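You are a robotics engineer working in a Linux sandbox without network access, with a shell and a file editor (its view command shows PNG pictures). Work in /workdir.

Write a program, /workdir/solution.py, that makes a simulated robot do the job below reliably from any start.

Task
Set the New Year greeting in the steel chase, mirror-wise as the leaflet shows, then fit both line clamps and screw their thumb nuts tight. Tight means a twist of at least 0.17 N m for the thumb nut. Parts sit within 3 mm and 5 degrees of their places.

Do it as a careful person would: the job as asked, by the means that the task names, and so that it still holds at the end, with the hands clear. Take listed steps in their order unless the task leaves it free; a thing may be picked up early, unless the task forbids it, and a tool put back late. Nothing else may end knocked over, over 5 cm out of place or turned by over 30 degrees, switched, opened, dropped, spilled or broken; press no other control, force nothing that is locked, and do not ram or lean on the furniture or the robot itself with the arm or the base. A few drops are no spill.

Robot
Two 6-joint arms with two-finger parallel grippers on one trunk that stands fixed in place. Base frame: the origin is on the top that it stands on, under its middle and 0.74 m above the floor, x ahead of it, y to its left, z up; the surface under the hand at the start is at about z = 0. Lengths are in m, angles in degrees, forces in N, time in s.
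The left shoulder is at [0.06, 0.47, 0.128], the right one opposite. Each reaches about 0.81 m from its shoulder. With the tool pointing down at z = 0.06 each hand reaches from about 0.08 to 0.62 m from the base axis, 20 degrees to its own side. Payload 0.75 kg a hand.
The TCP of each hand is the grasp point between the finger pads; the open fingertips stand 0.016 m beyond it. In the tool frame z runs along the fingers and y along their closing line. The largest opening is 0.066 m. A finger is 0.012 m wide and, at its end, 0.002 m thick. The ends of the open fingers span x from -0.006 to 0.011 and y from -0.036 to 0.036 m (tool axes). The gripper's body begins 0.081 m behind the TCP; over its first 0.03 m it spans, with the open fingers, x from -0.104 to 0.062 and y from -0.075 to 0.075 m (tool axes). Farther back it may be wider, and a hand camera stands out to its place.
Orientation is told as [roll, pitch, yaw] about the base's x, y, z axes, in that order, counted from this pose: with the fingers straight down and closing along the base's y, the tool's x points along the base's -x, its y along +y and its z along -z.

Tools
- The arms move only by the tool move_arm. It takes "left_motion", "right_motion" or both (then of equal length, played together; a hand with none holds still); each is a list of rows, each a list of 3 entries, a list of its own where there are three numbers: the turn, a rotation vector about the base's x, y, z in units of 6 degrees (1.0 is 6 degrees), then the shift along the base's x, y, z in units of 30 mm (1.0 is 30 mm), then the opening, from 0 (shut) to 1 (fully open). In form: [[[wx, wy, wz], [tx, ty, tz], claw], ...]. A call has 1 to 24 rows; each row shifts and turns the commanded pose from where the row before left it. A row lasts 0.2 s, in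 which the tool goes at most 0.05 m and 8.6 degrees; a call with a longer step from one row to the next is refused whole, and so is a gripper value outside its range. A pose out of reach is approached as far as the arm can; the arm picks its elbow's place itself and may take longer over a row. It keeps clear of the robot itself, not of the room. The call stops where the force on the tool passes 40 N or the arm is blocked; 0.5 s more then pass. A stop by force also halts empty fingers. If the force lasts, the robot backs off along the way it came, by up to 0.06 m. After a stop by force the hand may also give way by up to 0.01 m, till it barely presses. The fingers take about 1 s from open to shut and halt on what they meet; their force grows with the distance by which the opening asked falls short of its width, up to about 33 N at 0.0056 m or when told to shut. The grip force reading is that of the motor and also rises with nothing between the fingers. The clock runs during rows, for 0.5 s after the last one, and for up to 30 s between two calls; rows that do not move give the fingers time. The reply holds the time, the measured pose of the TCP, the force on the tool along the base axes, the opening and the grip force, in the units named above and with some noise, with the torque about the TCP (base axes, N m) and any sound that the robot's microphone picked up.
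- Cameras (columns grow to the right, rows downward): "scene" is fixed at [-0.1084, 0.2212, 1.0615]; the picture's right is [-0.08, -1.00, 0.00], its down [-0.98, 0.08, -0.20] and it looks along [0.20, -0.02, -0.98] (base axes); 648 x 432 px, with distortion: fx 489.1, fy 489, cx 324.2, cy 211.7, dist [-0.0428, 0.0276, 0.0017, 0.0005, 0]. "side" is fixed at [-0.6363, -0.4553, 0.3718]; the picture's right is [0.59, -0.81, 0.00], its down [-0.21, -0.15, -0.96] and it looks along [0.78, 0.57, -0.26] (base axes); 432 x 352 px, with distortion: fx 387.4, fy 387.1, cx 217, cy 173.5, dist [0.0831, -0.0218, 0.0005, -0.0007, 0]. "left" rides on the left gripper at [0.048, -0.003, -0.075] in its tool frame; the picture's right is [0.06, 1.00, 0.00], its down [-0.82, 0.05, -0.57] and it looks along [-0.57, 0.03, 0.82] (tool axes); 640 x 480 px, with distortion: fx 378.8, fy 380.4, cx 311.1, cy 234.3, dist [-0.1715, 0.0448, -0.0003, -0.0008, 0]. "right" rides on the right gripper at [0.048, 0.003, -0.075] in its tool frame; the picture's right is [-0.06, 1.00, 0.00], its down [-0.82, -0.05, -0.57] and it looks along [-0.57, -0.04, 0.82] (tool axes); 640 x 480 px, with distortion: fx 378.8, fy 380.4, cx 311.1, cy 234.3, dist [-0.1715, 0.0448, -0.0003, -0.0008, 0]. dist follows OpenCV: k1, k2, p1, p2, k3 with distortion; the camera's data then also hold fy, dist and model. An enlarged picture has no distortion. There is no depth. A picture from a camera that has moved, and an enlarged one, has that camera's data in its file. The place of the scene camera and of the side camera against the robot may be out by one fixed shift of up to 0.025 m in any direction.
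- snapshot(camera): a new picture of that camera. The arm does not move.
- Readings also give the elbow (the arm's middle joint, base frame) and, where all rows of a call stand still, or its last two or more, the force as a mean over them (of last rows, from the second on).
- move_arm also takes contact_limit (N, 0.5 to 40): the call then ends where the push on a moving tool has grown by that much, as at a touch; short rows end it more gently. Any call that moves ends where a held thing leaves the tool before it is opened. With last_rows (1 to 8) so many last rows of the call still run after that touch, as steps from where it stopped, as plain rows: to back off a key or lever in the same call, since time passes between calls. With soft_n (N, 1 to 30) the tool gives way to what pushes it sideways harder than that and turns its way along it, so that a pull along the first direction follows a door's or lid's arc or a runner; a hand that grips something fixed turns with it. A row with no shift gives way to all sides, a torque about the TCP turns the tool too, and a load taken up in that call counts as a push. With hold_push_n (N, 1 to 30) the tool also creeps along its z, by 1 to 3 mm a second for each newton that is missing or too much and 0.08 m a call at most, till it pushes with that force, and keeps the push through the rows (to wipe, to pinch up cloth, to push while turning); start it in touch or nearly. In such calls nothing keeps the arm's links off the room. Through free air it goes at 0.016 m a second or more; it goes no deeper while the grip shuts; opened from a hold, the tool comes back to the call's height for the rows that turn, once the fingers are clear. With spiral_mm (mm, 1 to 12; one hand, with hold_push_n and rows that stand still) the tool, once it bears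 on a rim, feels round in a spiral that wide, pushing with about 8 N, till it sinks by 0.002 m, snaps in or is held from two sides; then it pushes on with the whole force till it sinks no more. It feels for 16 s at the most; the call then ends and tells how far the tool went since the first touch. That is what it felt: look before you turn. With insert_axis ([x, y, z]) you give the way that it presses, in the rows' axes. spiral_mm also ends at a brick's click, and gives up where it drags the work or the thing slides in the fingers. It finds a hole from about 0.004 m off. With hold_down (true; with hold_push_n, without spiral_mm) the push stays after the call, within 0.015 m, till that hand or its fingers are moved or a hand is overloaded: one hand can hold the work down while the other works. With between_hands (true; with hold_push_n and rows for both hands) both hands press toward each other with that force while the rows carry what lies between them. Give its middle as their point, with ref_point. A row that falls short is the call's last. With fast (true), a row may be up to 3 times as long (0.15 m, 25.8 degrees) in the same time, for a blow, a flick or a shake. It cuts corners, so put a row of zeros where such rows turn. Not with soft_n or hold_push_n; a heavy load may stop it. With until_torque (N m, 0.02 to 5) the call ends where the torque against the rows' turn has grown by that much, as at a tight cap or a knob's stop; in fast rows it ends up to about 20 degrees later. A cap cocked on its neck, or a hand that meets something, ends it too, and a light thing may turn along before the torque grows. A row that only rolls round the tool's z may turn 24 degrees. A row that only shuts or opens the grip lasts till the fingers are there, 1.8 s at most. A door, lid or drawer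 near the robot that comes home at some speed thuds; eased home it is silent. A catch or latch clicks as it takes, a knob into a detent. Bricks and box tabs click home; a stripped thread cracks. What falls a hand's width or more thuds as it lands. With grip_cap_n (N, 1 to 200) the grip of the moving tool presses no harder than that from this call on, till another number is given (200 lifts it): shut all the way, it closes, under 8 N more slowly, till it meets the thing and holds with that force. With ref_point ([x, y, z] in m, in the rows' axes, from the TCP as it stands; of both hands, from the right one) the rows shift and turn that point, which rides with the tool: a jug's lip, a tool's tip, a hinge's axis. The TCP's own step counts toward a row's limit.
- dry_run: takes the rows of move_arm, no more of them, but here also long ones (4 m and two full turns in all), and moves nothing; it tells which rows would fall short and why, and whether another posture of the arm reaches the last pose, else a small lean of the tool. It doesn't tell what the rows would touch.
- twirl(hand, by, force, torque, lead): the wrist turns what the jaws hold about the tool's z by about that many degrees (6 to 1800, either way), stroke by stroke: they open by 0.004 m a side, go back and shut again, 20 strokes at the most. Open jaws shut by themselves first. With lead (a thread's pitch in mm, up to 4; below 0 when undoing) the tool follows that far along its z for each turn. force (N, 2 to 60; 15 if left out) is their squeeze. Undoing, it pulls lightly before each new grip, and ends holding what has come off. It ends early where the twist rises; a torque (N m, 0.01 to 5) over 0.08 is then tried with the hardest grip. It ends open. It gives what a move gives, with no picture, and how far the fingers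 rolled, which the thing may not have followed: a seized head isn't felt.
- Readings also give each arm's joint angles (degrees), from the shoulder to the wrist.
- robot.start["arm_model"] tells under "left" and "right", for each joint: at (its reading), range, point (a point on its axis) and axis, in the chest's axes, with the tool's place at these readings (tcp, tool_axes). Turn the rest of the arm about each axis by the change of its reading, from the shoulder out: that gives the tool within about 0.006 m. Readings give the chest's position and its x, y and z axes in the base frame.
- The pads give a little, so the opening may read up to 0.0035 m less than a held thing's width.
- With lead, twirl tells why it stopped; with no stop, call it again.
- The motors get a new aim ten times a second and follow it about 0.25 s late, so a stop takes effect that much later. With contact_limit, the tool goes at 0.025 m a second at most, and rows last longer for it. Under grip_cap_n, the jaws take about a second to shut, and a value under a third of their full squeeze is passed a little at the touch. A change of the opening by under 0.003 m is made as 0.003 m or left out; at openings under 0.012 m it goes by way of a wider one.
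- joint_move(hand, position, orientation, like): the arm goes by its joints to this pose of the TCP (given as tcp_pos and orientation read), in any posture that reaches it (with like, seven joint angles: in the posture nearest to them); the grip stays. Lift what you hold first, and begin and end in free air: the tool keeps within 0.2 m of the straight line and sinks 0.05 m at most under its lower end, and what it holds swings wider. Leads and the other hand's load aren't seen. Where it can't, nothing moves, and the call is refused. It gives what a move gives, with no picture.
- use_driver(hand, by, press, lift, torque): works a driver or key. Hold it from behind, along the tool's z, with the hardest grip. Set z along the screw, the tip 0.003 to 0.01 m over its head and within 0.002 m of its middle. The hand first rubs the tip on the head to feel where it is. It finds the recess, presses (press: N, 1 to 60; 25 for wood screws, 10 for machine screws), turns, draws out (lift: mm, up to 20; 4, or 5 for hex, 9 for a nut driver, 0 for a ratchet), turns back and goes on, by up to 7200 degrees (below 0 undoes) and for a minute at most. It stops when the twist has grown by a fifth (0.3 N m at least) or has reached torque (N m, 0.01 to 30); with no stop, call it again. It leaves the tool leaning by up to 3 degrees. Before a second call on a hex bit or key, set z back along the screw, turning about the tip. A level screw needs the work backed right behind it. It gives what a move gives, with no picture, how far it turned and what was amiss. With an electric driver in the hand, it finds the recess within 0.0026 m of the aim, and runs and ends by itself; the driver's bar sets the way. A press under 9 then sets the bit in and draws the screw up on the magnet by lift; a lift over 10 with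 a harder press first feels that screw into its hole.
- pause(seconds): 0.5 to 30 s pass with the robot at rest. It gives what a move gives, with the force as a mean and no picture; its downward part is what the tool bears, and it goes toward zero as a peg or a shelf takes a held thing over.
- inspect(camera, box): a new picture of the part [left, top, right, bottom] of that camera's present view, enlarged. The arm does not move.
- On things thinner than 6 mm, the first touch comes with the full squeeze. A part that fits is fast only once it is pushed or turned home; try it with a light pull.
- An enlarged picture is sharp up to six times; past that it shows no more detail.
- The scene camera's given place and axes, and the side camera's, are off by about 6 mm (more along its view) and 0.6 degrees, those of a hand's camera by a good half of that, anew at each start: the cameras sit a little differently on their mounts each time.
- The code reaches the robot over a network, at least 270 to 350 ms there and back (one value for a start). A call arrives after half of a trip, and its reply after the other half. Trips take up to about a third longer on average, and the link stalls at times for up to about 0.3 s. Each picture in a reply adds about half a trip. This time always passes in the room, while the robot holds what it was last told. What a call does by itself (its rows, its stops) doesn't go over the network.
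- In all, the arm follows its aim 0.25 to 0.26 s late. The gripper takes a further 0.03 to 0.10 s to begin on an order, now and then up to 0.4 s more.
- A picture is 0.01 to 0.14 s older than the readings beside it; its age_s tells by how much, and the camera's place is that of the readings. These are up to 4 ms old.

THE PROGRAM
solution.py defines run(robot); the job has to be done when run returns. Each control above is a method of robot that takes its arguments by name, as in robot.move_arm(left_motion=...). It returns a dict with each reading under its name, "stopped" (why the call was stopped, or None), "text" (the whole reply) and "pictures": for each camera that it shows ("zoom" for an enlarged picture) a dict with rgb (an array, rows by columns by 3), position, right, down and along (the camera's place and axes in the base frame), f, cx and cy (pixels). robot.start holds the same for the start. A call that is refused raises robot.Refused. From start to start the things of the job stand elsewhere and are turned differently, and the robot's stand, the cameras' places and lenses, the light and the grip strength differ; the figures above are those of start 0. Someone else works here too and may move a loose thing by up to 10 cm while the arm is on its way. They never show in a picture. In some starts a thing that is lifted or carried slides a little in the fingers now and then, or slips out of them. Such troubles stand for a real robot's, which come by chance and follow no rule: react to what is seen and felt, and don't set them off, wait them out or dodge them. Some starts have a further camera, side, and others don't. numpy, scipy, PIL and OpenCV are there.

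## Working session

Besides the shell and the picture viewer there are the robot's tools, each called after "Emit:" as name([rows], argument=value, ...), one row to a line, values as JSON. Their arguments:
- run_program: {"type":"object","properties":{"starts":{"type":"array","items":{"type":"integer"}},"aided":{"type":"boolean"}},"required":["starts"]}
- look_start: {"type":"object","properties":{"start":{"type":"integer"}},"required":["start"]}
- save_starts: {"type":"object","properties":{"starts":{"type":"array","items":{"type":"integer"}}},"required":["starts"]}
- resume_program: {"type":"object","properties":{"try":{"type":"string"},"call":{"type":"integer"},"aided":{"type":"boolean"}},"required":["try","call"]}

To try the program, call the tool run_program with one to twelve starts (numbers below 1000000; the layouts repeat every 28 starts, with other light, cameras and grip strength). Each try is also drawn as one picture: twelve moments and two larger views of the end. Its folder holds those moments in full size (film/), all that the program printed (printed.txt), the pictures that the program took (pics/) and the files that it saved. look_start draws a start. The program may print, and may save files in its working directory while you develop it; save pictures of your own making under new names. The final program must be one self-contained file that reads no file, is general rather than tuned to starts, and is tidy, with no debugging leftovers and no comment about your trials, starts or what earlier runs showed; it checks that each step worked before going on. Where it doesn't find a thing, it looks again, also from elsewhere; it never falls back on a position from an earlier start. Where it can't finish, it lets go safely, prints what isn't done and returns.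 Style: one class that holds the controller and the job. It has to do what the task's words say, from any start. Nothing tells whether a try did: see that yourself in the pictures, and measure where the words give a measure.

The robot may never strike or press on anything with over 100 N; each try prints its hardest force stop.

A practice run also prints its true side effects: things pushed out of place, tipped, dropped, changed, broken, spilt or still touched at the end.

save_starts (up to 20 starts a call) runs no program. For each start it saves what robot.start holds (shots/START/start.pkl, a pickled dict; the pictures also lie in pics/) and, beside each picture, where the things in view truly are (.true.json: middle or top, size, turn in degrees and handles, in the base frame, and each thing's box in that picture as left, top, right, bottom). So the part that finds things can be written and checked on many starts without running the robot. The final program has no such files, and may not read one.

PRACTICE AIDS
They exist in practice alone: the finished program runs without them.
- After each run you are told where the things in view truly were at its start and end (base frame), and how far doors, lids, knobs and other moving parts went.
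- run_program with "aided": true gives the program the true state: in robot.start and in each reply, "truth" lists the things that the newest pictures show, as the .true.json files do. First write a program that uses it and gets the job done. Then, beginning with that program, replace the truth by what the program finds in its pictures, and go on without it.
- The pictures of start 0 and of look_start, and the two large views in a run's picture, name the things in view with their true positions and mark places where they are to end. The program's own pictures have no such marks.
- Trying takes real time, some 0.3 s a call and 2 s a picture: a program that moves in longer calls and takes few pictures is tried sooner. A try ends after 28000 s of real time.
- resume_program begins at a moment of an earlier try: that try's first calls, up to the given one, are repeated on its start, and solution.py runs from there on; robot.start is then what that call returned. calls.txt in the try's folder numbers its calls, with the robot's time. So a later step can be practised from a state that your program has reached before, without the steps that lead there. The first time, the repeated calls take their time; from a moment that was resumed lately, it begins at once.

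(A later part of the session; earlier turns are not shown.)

```bash
cd /workdir && cat src/b_core.py
```

```text
class Typesetter:
    """The controller and the job."""

    class Setback(Exception):
        """A step did not work out; it may be tried again after a new look."""

    def __init__(self, robot):
        self.robot = robot
        self.shapes = {kind: shape_of(kind) for kind in SIZES}
        self.covariance = np.zeros((0, 0))
        self.unknowns = []
        self.things = []
        self.chase = None
        self.arms = [self.new_arm("left", 1), self.new_arm("right", -1)]
        self.take_readings(robot.start)
        for arm in self.arms:
            arm.aim = arm.reading

    # ------------------------------------------------------------------ estimation

    def unknown(self, value, sigma):
        """Add six numbers to the filter: joint offsets, or the error of a pose."""
        count = len(self.covariance)
        self.covariance = block_diag(self.covariance, np.diag(sigma ** 2))
        self.unknowns.append(Record(value=value, rows=slice(count, count + 6)))
        return self.unknowns[-1]

    def fade(self, unknown, keep, sigma):
        """Keep that share of what is known about an unknown and let the rest lapse to `sigma`."""
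        self.covariance[unknown.rows] *= keep
        self.covariance[:, unknown.rows] *= keep
        self.covariance[unknown.rows, unknown.rows] += (1 - keep ** 2) * np.diag(sigma ** 2)

    def restart(self, thing, pose, sigma, arm=None):
        """A thing is now at `pose`: in the base frame, or in the tool frame of the arm that holds it."""
        thing.pose.value, thing.arm = pose, arm
        self.fade(thing.pose, 0, sigma)

    def new_thing(self, kind, pose, sigma):
        thing = Record(kind=kind, size=np.array(SIZES[kind]), pose=self.unknown(pose, sigma), arm=None,
                       placed=False)
        self.things.append(thing)
        return thing

    def new_arm(self, name, side):
        model = self.robot.start["arm_model"][name]
        chest = np.array(self.robot.start["chest position"])
        axes = np.array(model["axis"])[JOINTS]
        points = (np.array(model["point"])[JOINTS] + chest) * 1000
        along, right = np.array([-.574, .0345 * side, .818]), np.array([.06 * side, .9982, 0])
        seat = frame([right, np.cross(along, right), along], (48, -2.4 * side, -75))
        return Record(name=name, side=side, shoulder=points[1], points=points,
                      axes=axes / np.linalg.norm(axes, axis=1, keepdims=True),
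                      zero=np.radians(model["at"])[JOINTS],
                      home=frame(model["tool_axes"], (np.array(model["tcp"]) + chest) * 1000),
                      offsets=self.unknown(np.zeros(6), np.radians([.9, .5, .5, 2.5, 2.0, 2.5])),
                      seat=self.unknown(seat, spread(4, .25)),
                      play=self.unknown(np.eye(4), spread(.5, .15)),
                      reading=None, lag=np.zeros(6), claw=FULL_OPENING)

    @staticmethod
    def kinematics(arm, joints):
        """The tool's pose, and the twist of each joint in the base frame."""
        pose, twists = np.eye(4), []
        for axis, point, angle in zip(arm.axes, arm.points, joints - arm.zero):
            direction = pose[:3, :3] @ axis
            twists.append(np.r_[np.cross(apply(pose, point), direction), direction])
            pose = pose @ shift(*point) @ step_pose(np.r_[0, 0, 0, axis * angle]) @ shift(*-point)
        return pose @ arm.home, np.array(twists).T

    def joints_for(self, arm, pose):
        azimuth = bearing(pose[:3, 3] - arm.shoulder)
        roll = wrap(bearing(-pose[:3, 0]) - azimuth)
        joints = np.radians([-arm.side * azimuth, 20, 90, 0, 70, arm.side * roll])
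        scale = spread(1, 1 / DEGREE * WRIST)
        for _ in range(12):
            reached, twists = self.kinematics(arm, joints)
            slope = scale[:, None] * (adjoint(shift(*-reached[:3, 3])) @ twists)
            error = scale * difference(pose, reached)
            joints = joints + np.clip(np.linalg.solve(slope.T @ slope + 200 * np.eye(6), slope.T @ error), -.4, .4)
            if np.abs(error).max() < 2:
                break
        return joints

    def misreading(self, arm, joints):
        """What the joint offsets do to the tool's pose at these joint readings."""
        return self.kinematics(arm, joints + arm.offsets.value)[0] @ invert(self.kinematics(arm, joints)[0])

    def tool(self, arm):
        """Where the tool truly is, as far as is known."""
        return self.misreading(arm, arm.joints) @ arm.reading @ arm.play.value

    def where(self, thing):
        return self.tool(thing.arm) @ thing.pose.value if thing.arm else thing.pose.value

    def in_chase(self, thing):
        return invert(self.chase.pose.value) @ self.where(thing)

    def take_readings(self, reply):
        for arm in self.arms:
            reading = shift(*np.array(reply[arm.name + "_tcp_pos"]) * 1000)
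            reading[:3, :3] = Rotation.from_euler("xyz", reply[arm.name + "_orientation"], True).as_matrix()
            reading = reading @ DOWN
            if arm.reading is not None:
                moved = np.linalg.norm(difference(reading, arm.reading) * spread(1, 100 / DEGREE))
                keep = np.exp(-moved / 150)
                arm.play.value = step_pose(keep * pose_step(arm.play.value))
                self.fade(arm.play, keep, spread(.5, .15))
            arm.reading = reading
            arm.joints = np.radians(reply[arm.name + "_joint angles"])[JOINTS]
            arm.opening = reply[arm.name + "_opening"] * 1000

    def expect(self, arm, thing):
        """A thing's pose before the hand's camera, and its slope by the unknowns. None is the tool."""
        slope = np.zeros((6, len(self.covariance)))
        in_tool = np.eye(4)
        if thing:
            slope[:, thing.pose.rows] = np.eye(6)
            in_tool = thing.pose.value
        if thing and not thing.arm:
            in_tool = invert(self.tool(arm)) @ thing.pose.value
            slope[:, arm.play.rows] = -adjoint(invert(in_tool))
            twists = self.kinematics(arm, arm.joints + arm.offsets.value)[1]
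            slope[:, arm.offsets.rows] = -adjoint(invert(thing.pose.value)) @ twists
        seen = invert(arm.seat.value) @ in_tool
        slope[:, arm.seat.rows] = -adjoint(invert(seen))
        return seen, slope

    def learn(self, slope, step, information):
        """Take in a fit that moved an expected pose by `step`."""
        prior = slope @ self.covariance @ slope.T
        gain = self.covariance @ slope.T @ np.linalg.inv(prior)
        self.covariance -= gain @ (prior - np.linalg.inv(np.linalg.inv(prior) + information)) @ gain.T
        self.covariance = (self.covariance + self.covariance.T) / 2
        change = gain @ step
        for unknown in self.unknowns:
            part = change[unknown.rows]
            unknown.value = unknown.value + part if unknown.value.ndim == 1 else unknown.value @ step_pose(part)

    # ------------------------------------------------------------------ seeing

    @staticmethod
    def as_picture(data, arm=None):
        image = cv2.GaussianBlur(data["rgb"].astype(np.float32), (0, 0), .7)
        return Record(image=image, clear=np.ones(image.shape[:2], np.float32), arm=arm,
                      focal=np.array([data["f"], data.get("fy", data["f"])]),
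                      centre=np.array([data["cx"], data["cy"]]), dist=data.get("dist", (0,) * 5),
                      place=frame([data["right"], data["down"], data["along"]], np.array(data["position"]) * 1000))

    def look(self, arm):
        return self.as_picture(self.robot.snapshot(camera=arm.name)["pictures"][arm.name], arm)

    def camera(self, picture):
        return self.tool(picture.arm) @ picture.arm.seat.value if picture.arm else picture.place

    def unhidden(self, picture, thing=None):
        """The part of a picture that neither the fingers nor things in front of `thing` cover."""
        mask, arm = picture.clear.copy(), picture.arm
        if arm:
            for side in (-1, 1):
                finger = (np.array(FINGER_COVER) + (0, arm.opening / 2, 0)) * (1, side, 1)
                cover(mask, project(picture, apply(invert(arm.seat.value), finger)))
        if thing:
            view = invert(self.camera(picture))
            tops = {id(other): view @ self.where(other) @ shift(z=other.size[2]) for other in self.things}
            for other in self.things:
                top = tops[id(other)]
                nearer = np.linalg.norm(top[:3, 3]) < np.linalg.norm(tops[id(thing)][:3, 3])
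                higher = self.where(other)[2, 3] + other.size[2] > self.where(thing)[2, 3] + thing.size[2] + 2.5
                if other is not thing and top[2, 3] > 30 and (higher or nearer and thing is self.chase):
                    if other is not self.chase:
                        corners = apply(top @ shift(z=-other.size[2]), box_corners(other.size + (1.5, 1.5, .5)))
                        cover(mask, cv2.convexHull(project(picture, corners).astype(np.float32))[:, 0])
        return cv2.erode(mask, np.ones((3, 3)))

    @staticmethod
    def overhead(picture, mask, plane, half, cell):
        """A plane (given before the camera) as seen from straight above, and where it is seen."""
        steps = np.arange(-half, half + 1) * cell
        points = apply(plane, np.dstack([*np.meshgrid(steps, steps), np.zeros((len(steps),) * 2)]))
        pixels = project(picture, points)
        blur = .4 * cell * picture.focal[0] / np.linalg.norm(plane[:3, 3])
        image = cv2.GaussianBlur(picture.image, (0, 0), max(blur, .3))
        return sample(image, pixels), sample(mask, pixels, 0) * (points[..., 2] > 20)

    def search(self, picture, mask, seen, kind, reach, angles, cell):
        """Score a kind of thing at all shifts up to `reach` from `seen`; gives best scores and angles."""
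        shape = self.shapes[kind]
        core = int(np.hypot(*shape.size[:2]) / 2 / cell) + 2
        image, clear = self.overhead(picture, mask, seen @ shift(z=shape.size[2]), int(reach / cell) + core, cell)
        image = cv2.GaussianBlur(image, (0, 0), .7)
        slopes = (np.gradient(image, axis=1) + 1j * np.gradient(image, axis=0)) * clear[..., None]
        floor = 1.5 + .03 * image.mean(2)
        fields = []
        for colour in np.unique(shape.colours, axis=0):
            if colour.any():
                field = slopes @ colour / np.hypot(np.abs(slopes @ colour), floor)
            else:
                field = (slopes ** 2).sum(2) / ((np.abs(slopes) ** 2).sum(2) + floor ** 2)
            fields.append((np.dstack([field.real, field.imag]).astype(np.float32),
                           (shape.colours == colour).all(1), 1 if colour.any() else 2))
        scores = []
        for angle in angles:
            twist = np.exp(1j * angle * DEGREE)
            spots = (shape.points @ (1, 1j, 0)) * twist / cell + core * (1 + 1j)
            normals = (shape.tangents @ (1, 1j, 0)) * twist * 1j
            score = 0
            for field, chosen, power in fields:
                kernel = np.zeros((2 * core + 1,) * 2, complex)
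                cells = np.round(spots.imag[chosen]).astype(int), np.round(spots.real[chosen]).astype(int)
                np.add.at(kernel, cells, normals[chosen] ** power * shape.weights[chosen])
                score = score + cv2.matchTemplate(field, np.dstack([kernel.real, kernel.imag]).astype(np.float32),
                                                  cv2.TM_CCORR)
            scores.append(score / shape.weights.sum())
        return np.max(scores, 0), np.asarray(angles)[np.argmax(scores, 0)]

    @staticmethod
    def peaks(scores, angles, cell, count, apart=8.0):
        """The best places of a search, each as its score and its pose from where the search began."""
        scores, found = scores.copy(), []
        for _ in range(count):
            row, column = np.unravel_index(scores.argmax(), scores.shape)
            x, y = (np.array([column, row]) - len(scores) // 2) * cell
            found.append((scores[row, column], shift(x, y) @ turn("z", angles[row, column])))
            cv2.circle(scores, (int(column), int(row)), int(apart / cell), -1, -1)
        return found

    @staticmethod
    def edges(picture, mask, shape, seen, span):
        """For each edge sample: the normal, the nearest fitting edge, a weight and whether it is found."""
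        points = apply(seen, shape.points)
        pixels = project(picture, points)
        tangents = project(picture, apply(seen, shape.points + .1 * shape.tangents)) - pixels
        tangents /= np.linalg.norm(tangents, axis=1, keepdims=True) + 1e-12
        normals = tangents[:, ::-1] * (1, -1)
        across, along = np.arange(-span - 1.5, span + 1.6, .5), np.linspace(-2.4, 2.4, 5)
        profiles = sample(picture.image, pixels[:, None, None] + across[:, None, None] * normals[:, None, None]
                          + along[:, None] * tangents[:, None, None]).mean(2)
        rises, across = profiles[:, 4:] - profiles[:, :-4], across[3:-3]
        rises = np.where(shape.colours.any(1)[:, None], np.einsum("nsc,nc->ns", rises, shape.colours),
                         np.linalg.norm(rises, axis=2))
        before, rise, after = rises[:, :-2], rises[:, 1:-1], rises[:, 2:]
        merit = np.where((rise >= before) & (rise >= after), rise * np.exp(-.5 * (across / span) ** 2), 0)
        best = np.arange(len(points)), merit.argmax(1)
        offsets = across[best[1]] + .25 * (before - after)[best] / np.minimum((before - 2 * rise + after)[best], -1e-6)
        eye = invert(seen)[:3, 3] - shape.points
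        facing = np.cross(shape.tangents, eye)[:, 2] / np.linalg.norm(eye, axis=1)
        weights = np.where(facing < -.08, shape.near, shape.weights)
        weights = weights * (sample(mask, pixels[None], 0)[0] > .99) * (points[:, 2] > 20)
        return normals, pixels + offsets[:, None] * normals, weights, np.clip(merit[best] / 8 - .4, 0, 1)

    def fit(self, picture, mask, shape, seen, expected, covariance, spans):
        """Draw an outline onto the picture's edges, starting at `seen` and held by what is expected."""
        stiffness = np.linalg.inv(covariance)
        for span in spans:
            normals, targets, weights, found = self.edges(picture, mask, shape, seen, span)
            for _ in range(3):
                errors, *nudged = [((project(picture, apply(seen, shape.points + nudge)) - targets) * normals).sum(1)
                                   for nudge in np.r_[np.zeros((1, 3)), .01 * np.eye(3)]]
                slope = (np.array(nudged) - errors).T / .01
                slope = np.c_[slope, np.cross(shape.points, slope)]
                trust = weights * found / (1 + (errors / max(.25 * span, .5)) ** 2) ** 1.5 / .7 ** 2
                information = slope.T @ (slope * trust[:, None])
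                pull = slope.T @ (trust * errors) + stiffness @ pose_step(invert(expected) @ seen)
                seen = seen @ step_pose(-np.linalg.solve(information + stiffness, pull))
        step = pose_step(invert(expected) @ seen)
        return Record(seen=seen, step=step, information=information, surprise=np.sqrt(step @ stiffness @ step),
                      share=(weights * found * (np.abs(errors) < 1.2)).sum() / max(weights.sum(), 1e-6),
                      shown=weights.sum() / shape.weights.sum())

    def track(self, picture, thing, reach=0.0, angles=(0,), least=.6):
        """Measure a thing, if need be after a search round where it is expected; tells if it is there."""
        expected, slope = self.expect(picture.arm, thing)
        mask, seen, spans = self.unhidden(picture, thing), expected, (5, 3, 2, 2)
        if reach:
            cell = 2.0 if thing is self.chase else .7
            seen = expected @ self.peaks(*self.search(picture, mask, expected, thing.kind, reach, angles, cell),
                                         cell, 1)[0][1]
            spans = (12, 8) + spans if thing is self.chase else spans
        fit = self.fit(picture, mask, self.shapes[thing.kind], seen, expected,
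                       slope @ self.covariance @ slope.T, spans)
        good = fit.share >= least and fit.shown > .15 and fit.surprise < 8
        if good:
            self.learn(slope, fit.step, fit.information)
        return good

    def track_fingers(self, picture):
        """Measure how the camera sits on its hand by the fingertips in its picture."""
        expected, slope = self.expect(picture.arm, None)
        covariance, shape = slope @ self.covariance @ slope.T, finger_shape(picture.arm.opening)
        fits = [self.fit(picture, picture.clear, shape, shift(x, y) @ expected, expected, covariance,
                         (18, 12, 8, 5, 3, 2)) for x in (-2, 2) for y in (-4, 0, 4)]
        fit = max(fits, key=lambda fit: fit.share)
        if fit.share > .8:
            self.learn(slope, fit.step, fit.information)
        return fit.share > .8

    # ------------------------------------------------------------------ moving

    def command_for(self, arm, goal):
        """What has to be commanded for the tool to come to `goal`."""
        joints = self.joints_for(arm, goal) - arm.offsets.value
        return displaced(invert(self.misreading(arm, joints)) @ goal @ invert(arm.play.value), arm.lag)

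    @staticmethod
    def rows_to(arm, aim, pace):
        """Rows along a straight line; the wrist rolls the way round that keeps it within its range."""
        azimuths = [bearing(pose[:3, 3] - arm.shoulder) for pose in (arm.aim, aim)]
        rolls = [wrap(bearing(-pose[:3, 0]) - azimuth) for pose, azimuth in zip((arm.aim, aim), azimuths)]
        yaw = rolls[1] - rolls[0] + wrap(azimuths[1] - azimuths[0])
        way, lean = (aim - arm.aim)[:3, 3], difference(turn("z", -yaw) @ aim, arm.aim)[3:]
        count = int(max(np.linalg.norm(way) / pace, (abs(yaw) + np.linalg.norm(lean) / DEGREE) / 8.3)) + 1
        poses = [turn("z", yaw * part) @ displaced(arm.aim, np.r_[0, 0, 0, lean * part])
                 for part in np.linspace(0, 1, count + 1)]
        arm.aim = aim
        return [[(difference(after, before)[3:] / DEGREE / 6).tolist(), (way / count / 30).tolist(),
                 arm.claw / FULL_OPENING] for before, after in zip(poses, poses[1:])]

    def play_rows(self, arm, rows, **options):
        for first in range(0, len(rows), 24):
            reply = self.robot.move_arm(**{arm.name + "_motion": rows[first:first + 24]}, **options)
            self.take_readings(reply)
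            if reply["stopped"]:
                arm.aim = arm.reading
                break
        return reply

    def move(self, arm, *goals, pace=40.0, **options):
        """Go through true tool poses, `pace` millimetres a row."""
        rows = [row for goal in goals for row in self.rows_to(arm, self.command_for(arm, goal), pace)]
        arm.goal = goals[-1]
        return self.play_rows(arm, rows, **options)

    def descend(self, arm, goal, heights):
        """Come down to `goal` through free air in stages, making up for the arm's lag at each."""
        for height in heights:
            self.move(arm, shift(z=height) @ goal, pace=15)
            error = difference(arm.goal, self.tool(arm))
            arm.lag = np.clip(arm.lag + .8 * error, -spread(15, 4), spread(15, 4))

    def jump(self, arm, goal):
        """Go by the joints, which also tells for certain what the arm's command is."""
        arm.lag = np.zeros(6)
        aim = self.command_for(arm, goal)
        angles = Rotation.from_matrix((aim @ DOWN)[:3, :3]).as_euler("xyz", True)
        like = np.insert(np.degrees(self.joints_for(arm, aim)), 2, 0)
        self.take_readings(self.robot.joint_move(hand=arm.name, position=(aim[:3, 3] / 1000).tolist(),
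                                                 orientation=angles.tolist(), like=like.tolist()))
        arm.aim, arm.goal = aim, goal

    def grip(self, arm, opening):
        arm.claw = opening
        return self.play_rows(arm, [[[0, 0, 0], [0, 0, 0], opening / FULL_OPENING]])
```

```bash
cd /workdir && cat dev/tail.py dev/lib.py dev/spot1.py dev/fake.py
```

```text
# ======================= dev only
import pickle, json, time, traceback, glob, os
np.set_printoptions(precision=2, suppress=True, linewidth=200)
REPLAY=None
def load_pic(f):
    d=json.load(open(f[:-4]+'.json')); d['rgb']=cv2.imread(f)[...,::-1].copy(); return d
class Spy:
    def __init__(s, robot):
        s.r=robot; s.start=robot.start; s.Refused=robot.Refused; s.log=[]; s.t=0; s.old=[]; s.used=[]
        if REPLAY:
            d='/workdir/runs/'+REPLAY[0]; L=pickle.load(open(d+'/log.pkl','rb'))
            s.old=L['log'][:REPLAY[1]]
            s.start=L.get('start') or pickle.load(open('/workdir/shots/'+d.split('start')[1]+'/start.pkl','rb'))
            if 'truth' not in s.start and 'start' not in L: s.start['truth']=json.load(open('/workdir/shots/'+d.split('start')[1]+'/pics/000_scene.true.json'))['things']
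            s.files=L.get('files') or []
            mine=sorted(glob.glob(d+'/pics/*.png'),key=lambda f:int(os.path.basename(f).split('_')[0]))
            if not s.files: s.start['pictures']={os.path.basename(f)[4:-4]:load_pic(f) for f in mine if '/000_' in f}
            s.files=s.files+[f for f in mine if '/000_' not in f]; s.used=[]
        s.last=s.start
    def __getattr__(s, name):
        def call(**kw):
            if len(s.log)<len(s.old):
                n,_,r=s.old[len(s.log)]
                if n!=name: raise SystemExit(f'replay differs at {len(s.log)+1}: {n} / {name}')
                if isinstance(r,tuple): s.log.append((name,kw,r)); raise s.Refused(*r)
                r=dict(r)
                if name=='snapshot': s.used.append(s.files[len(s.used)]); r['pictures']={kw['camera']:load_pic(s.used[-1])}
            else:
                try: r=getattr(s.r,name)(**kw)
                except s.Refused as e:
                    s.log.append((name,kw,e.args)); note('REFUSED',name,e); raise
            s.t=r.get('time_s',s.t)
            if 'left_opening' in r: s.last=r
            s.log.append((name,kw,{k:v for k,v in r.items() if k not in('pictures',)}))
            if r.get('stopped'): note('STOP',name,r['stopped'])
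            odd=[l for l in r.get('text','').split('\n') if not l.startswith(('left_','right_','chest','time_s','taken','stopped')) and 'joints allow' not in l and l]
            if odd: note('TEXT',odd)
            return r
        return call
NOTES=[];SPY=None;FITS=[]
def note(*a):
    NOTES.append(f'[{len(SPY.log) if SPY else 0} {SPY.t if SPY else 0:.0f}s] '+' '.join(str(x) for x in a))
def six(T):
    v=pose_step(T); v[3:]/=DEGREE; return v
class Dev(Typesetter):
    def fit(self, picture, mask, shape, seen, expected, covariance, spans):
        f=super().fit(picture, mask, shape, seen, expected, covariance, spans)
        kind=[k for k,v in self.shapes.items() if v is shape]
        self.lastfit=f
        FITS.append(dict(call=getattr(picture,'call',0),kind=kind[0] if kind else 'fingers',start=seen,expected=expected,cov=covariance,seen=f.seen,share=f.share,shown=f.shown,surprise=f.surprise,spans=spans,op=picture.arm.opening if picture.arm else 0,mask=cv2.imencode('.png',(mask*255).astype(np.uint8))[1]))
        return f
    def look(self, arm):
        p=super().look(arm); p.call=len(SPY.log); return p
    def track(self, picture, thing, *a, **k):
        g=super().track(picture, thing, *a, **k); f=self.lastfit
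        note('  track',thing.kind,'held' if thing.arm else '','OK' if g else 'FAIL',f'share {f.share:.2f} shown {f.shown:.2f} surp {f.surprise:.1f}',f.step/spread(1,1))
        return g
def dev_run(robot, body):
    global SPY
    SPY=Spy(robot); job=None; t0=time.process_time()
    try:
        job=Dev(SPY); body(job)
    except (Exception,SystemExit):
        note(traceback.format_exc()); print(traceback.format_exc()[-600:])
    if job:
        for a in job.arms: note(a.name,'offsets',a.offsets.value/DEGREE,'seat',a.seat.value[:3,3])
    start=dict(SPY.start)
    if not REPLAY: start['pictures']={}
    open('notes.txt','w').write('\n'.join(NOTES)+'\n'); pickle.dump(dict(log=SPY.log,fits=FITS,start=start,files=SPY.used),open('log.pkl','wb'))
    print('cpu',round(time.process_time()-t0))
import sys,pickle,json,glob,os,numpy as np,cv2
exec(open('/workdir/src/a_head.py').read()+open('/workdir/src/b_core.py').read())
np.set_printoptions(precision=2,suppress=True,linewidth=220)
sys.path.insert(0,'/workdir/dev')
from mont import mont
def load_pic(f):
    d=json.load(open(f[:-4]+'.json')); d['rgb']=cv2.imread(f)[...,::-1].copy(); return d
class Run:
    def __init__(s,name):
        s.d='/workdir/runs/'+name; s.L=pickle.load(open(s.d+'/log.pkl','rb')); s.log=s.L['log']; s.fits=s.L['fits']
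        mine=sorted(glob.glob(s.d+'/pics/*.png'),key=lambda f:int(os.path.basename(f).split('_')[0]))
        files=(s.L.get('files') or [])+[f for f in mine if '/000_' not in f]
        s.files=dict(zip([i+1 for i,l in enumerate(s.log) if l[0] in('snapshot','inspect')],files))
    def pic(s,call): return Typesetter.as_picture(load_pic(s.files[call]))
    def fit(s,call,kind): return [f for f in s.fits if f['call']==call and f['kind']==kind][-1]
def flat(pic,plane,half,cell):
    im,_=Typesetter.overhead(pic,pic.clear,plane,int(half/cell),cell); return np.clip(im,0,255).astype(np.uint8)[...,::-1].copy()
def six(T):
    v=pose_step(T); v[3:]/=DEGREE; return v
exec(open('/workdir/dev/lib.py').read())
import time
A=[('H',-52,75),('clamp',25,75),('nut',-52,25),('Y',52,25),('star',-52,-25),('A',0,-25),('6',52,-25),('P',-52,-75),('2',0,-75),('space',52,-75)]
B=[('clamp',-25,75),('nut',52,75),('space',-52,25),('2',0,25),('P',-52,-25),('star',0,-25),('R',52,-25),('7',-52,-75),('V',0,-75),('0',52,-75)]
out=[]
for run in ('010_start0','010_start6','010_start20'):
    R=Run(run);V=pickle.load(open(R.d+'/views.pkl','rb'))
    job=Typesetter(Record(start=pickle.load(open('shots/0/start.pkl','rb'))))
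    for v in V:
        t0=time.process_time()
        p=R.pic(v['call']);arm=job.arms[v['arm']=='right'];arm.seat.value=v['seat'];arm.opening=v['opening'];p.arm=arm
        mask=job.unhidden(p);cam=v['tool']@v['seat']
        seen=invert(cam)@shift(*v['pt'][:2],FELT)
        truth=[(k,apply(v['tray'],(x,y,0))) for k,x,y in (A if v['arm']=='left' else B)]
        for kind in SIZES:
            if kind=='chase': continue
            angles=[0] if kind=='nut' else range(0,180 if kind in('H','0','space') else 360,10)
            for score,place in job.peaks(*job.search(p,mask,seen,kind,90,angles,1.0),1.0,4):
                if score<.3: continue
                s=seen@place
                f=job.fit(p,mask,job.shapes[kind],s,s,np.diag(spread((2,2,2),(1,1,6))**2),(4,3,2,2))
                w=cam@f.seen
                d=[np.linalg.norm(w[:2,3]-t[1][:2]) for t in truth];near=truth[np.argmin(d)][0] if min(d)<14 else None
                out.append(dict(run=run,call=v['call'],kind=kind,score=score,share=f.share,shown=f.shown,near=near,seen=f.seen,d=min(d),dist=np.linalg.norm(w[:2,3]-v['pt'][:2])))
    print(run,time.process_time()-t0)
pickle.dump(out,open('tmp/spots.pkl','wb'))
for kind in SIZES:
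    T=[o for o in out if o['kind']==kind and o['near']==kind];F=[o for o in out if o['kind']==kind and o['near']!=kind]
    print(kind,'TRUE',' '.join(f"{o['score']:.2f}/{o['share']:.2f}" for o in sorted(T,key=lambda o:-o['score'])[:16]))
    print('    FALSE',' '.join(f"{o['score']:.2f}/{o['share']:.2f}({o['near']})" for o in sorted(F,key=lambda o:-o['score'])[:9]))
"""kinematic fake robot: catches plain errors"""
import sys,pickle,json,numpy as np,os,importlib.util
from scipy.spatial.transform import Rotation as Rot
class Fake:
    class Refused(Exception): pass
    def __init__(s,n):
        s.start=pickle.load(open(f'/workdir/shots/{n}/start.pkl','rb'));s.start['truth']=json.load(open(f'/workdir/shots/{n}/pics/000_scene.true.json'))['things'];s.r={k:v for k,v in s.start.items() if k!='pictures'}
    def joint_move(s,hand,position,orientation,like=None):
        s.r[hand+'_tcp_pos']=position;s.r[hand+'_orientation']=orientation;s.r[hand+'_joint angles']=like;return dict(s.r)
    def move_arm(s,**k):
        for h in('left','right'):
            for w,t,c in k.get(h+'_motion',[]):
                assert np.linalg.norm(w)*6<=24 and np.linalg.norm(t)*30<=50,(w,t)
                s.r[h+'_tcp_pos']=list(np.array(s.r[h+'_tcp_pos'])+np.array(t)*.03);s.r[h+'_orientation']=list((Rot.from_rotvec(np.array(w)*6,degrees=True)*Rot.from_euler('xyz',s.r[h+'_orientation'],True)).as_euler('xyz',True));s.r[h+'_opening']=max(c*.066,.017)
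        return dict(s.r)
    def snapshot(s,camera): return dict(pictures={camera:s.start['pictures'][camera]})
    def __getattr__(s,n): return lambda **k:dict(s.r)
if __name__=='__main__':
    sp=importlib.util.spec_from_file_location('sol','/workdir/solution.py');m=importlib.util.module_from_spec(sp);sp.loader.exec_module(m);os.chdir('/workdir/tmp');m.run(Fake(int(sys.argv[1])))
```

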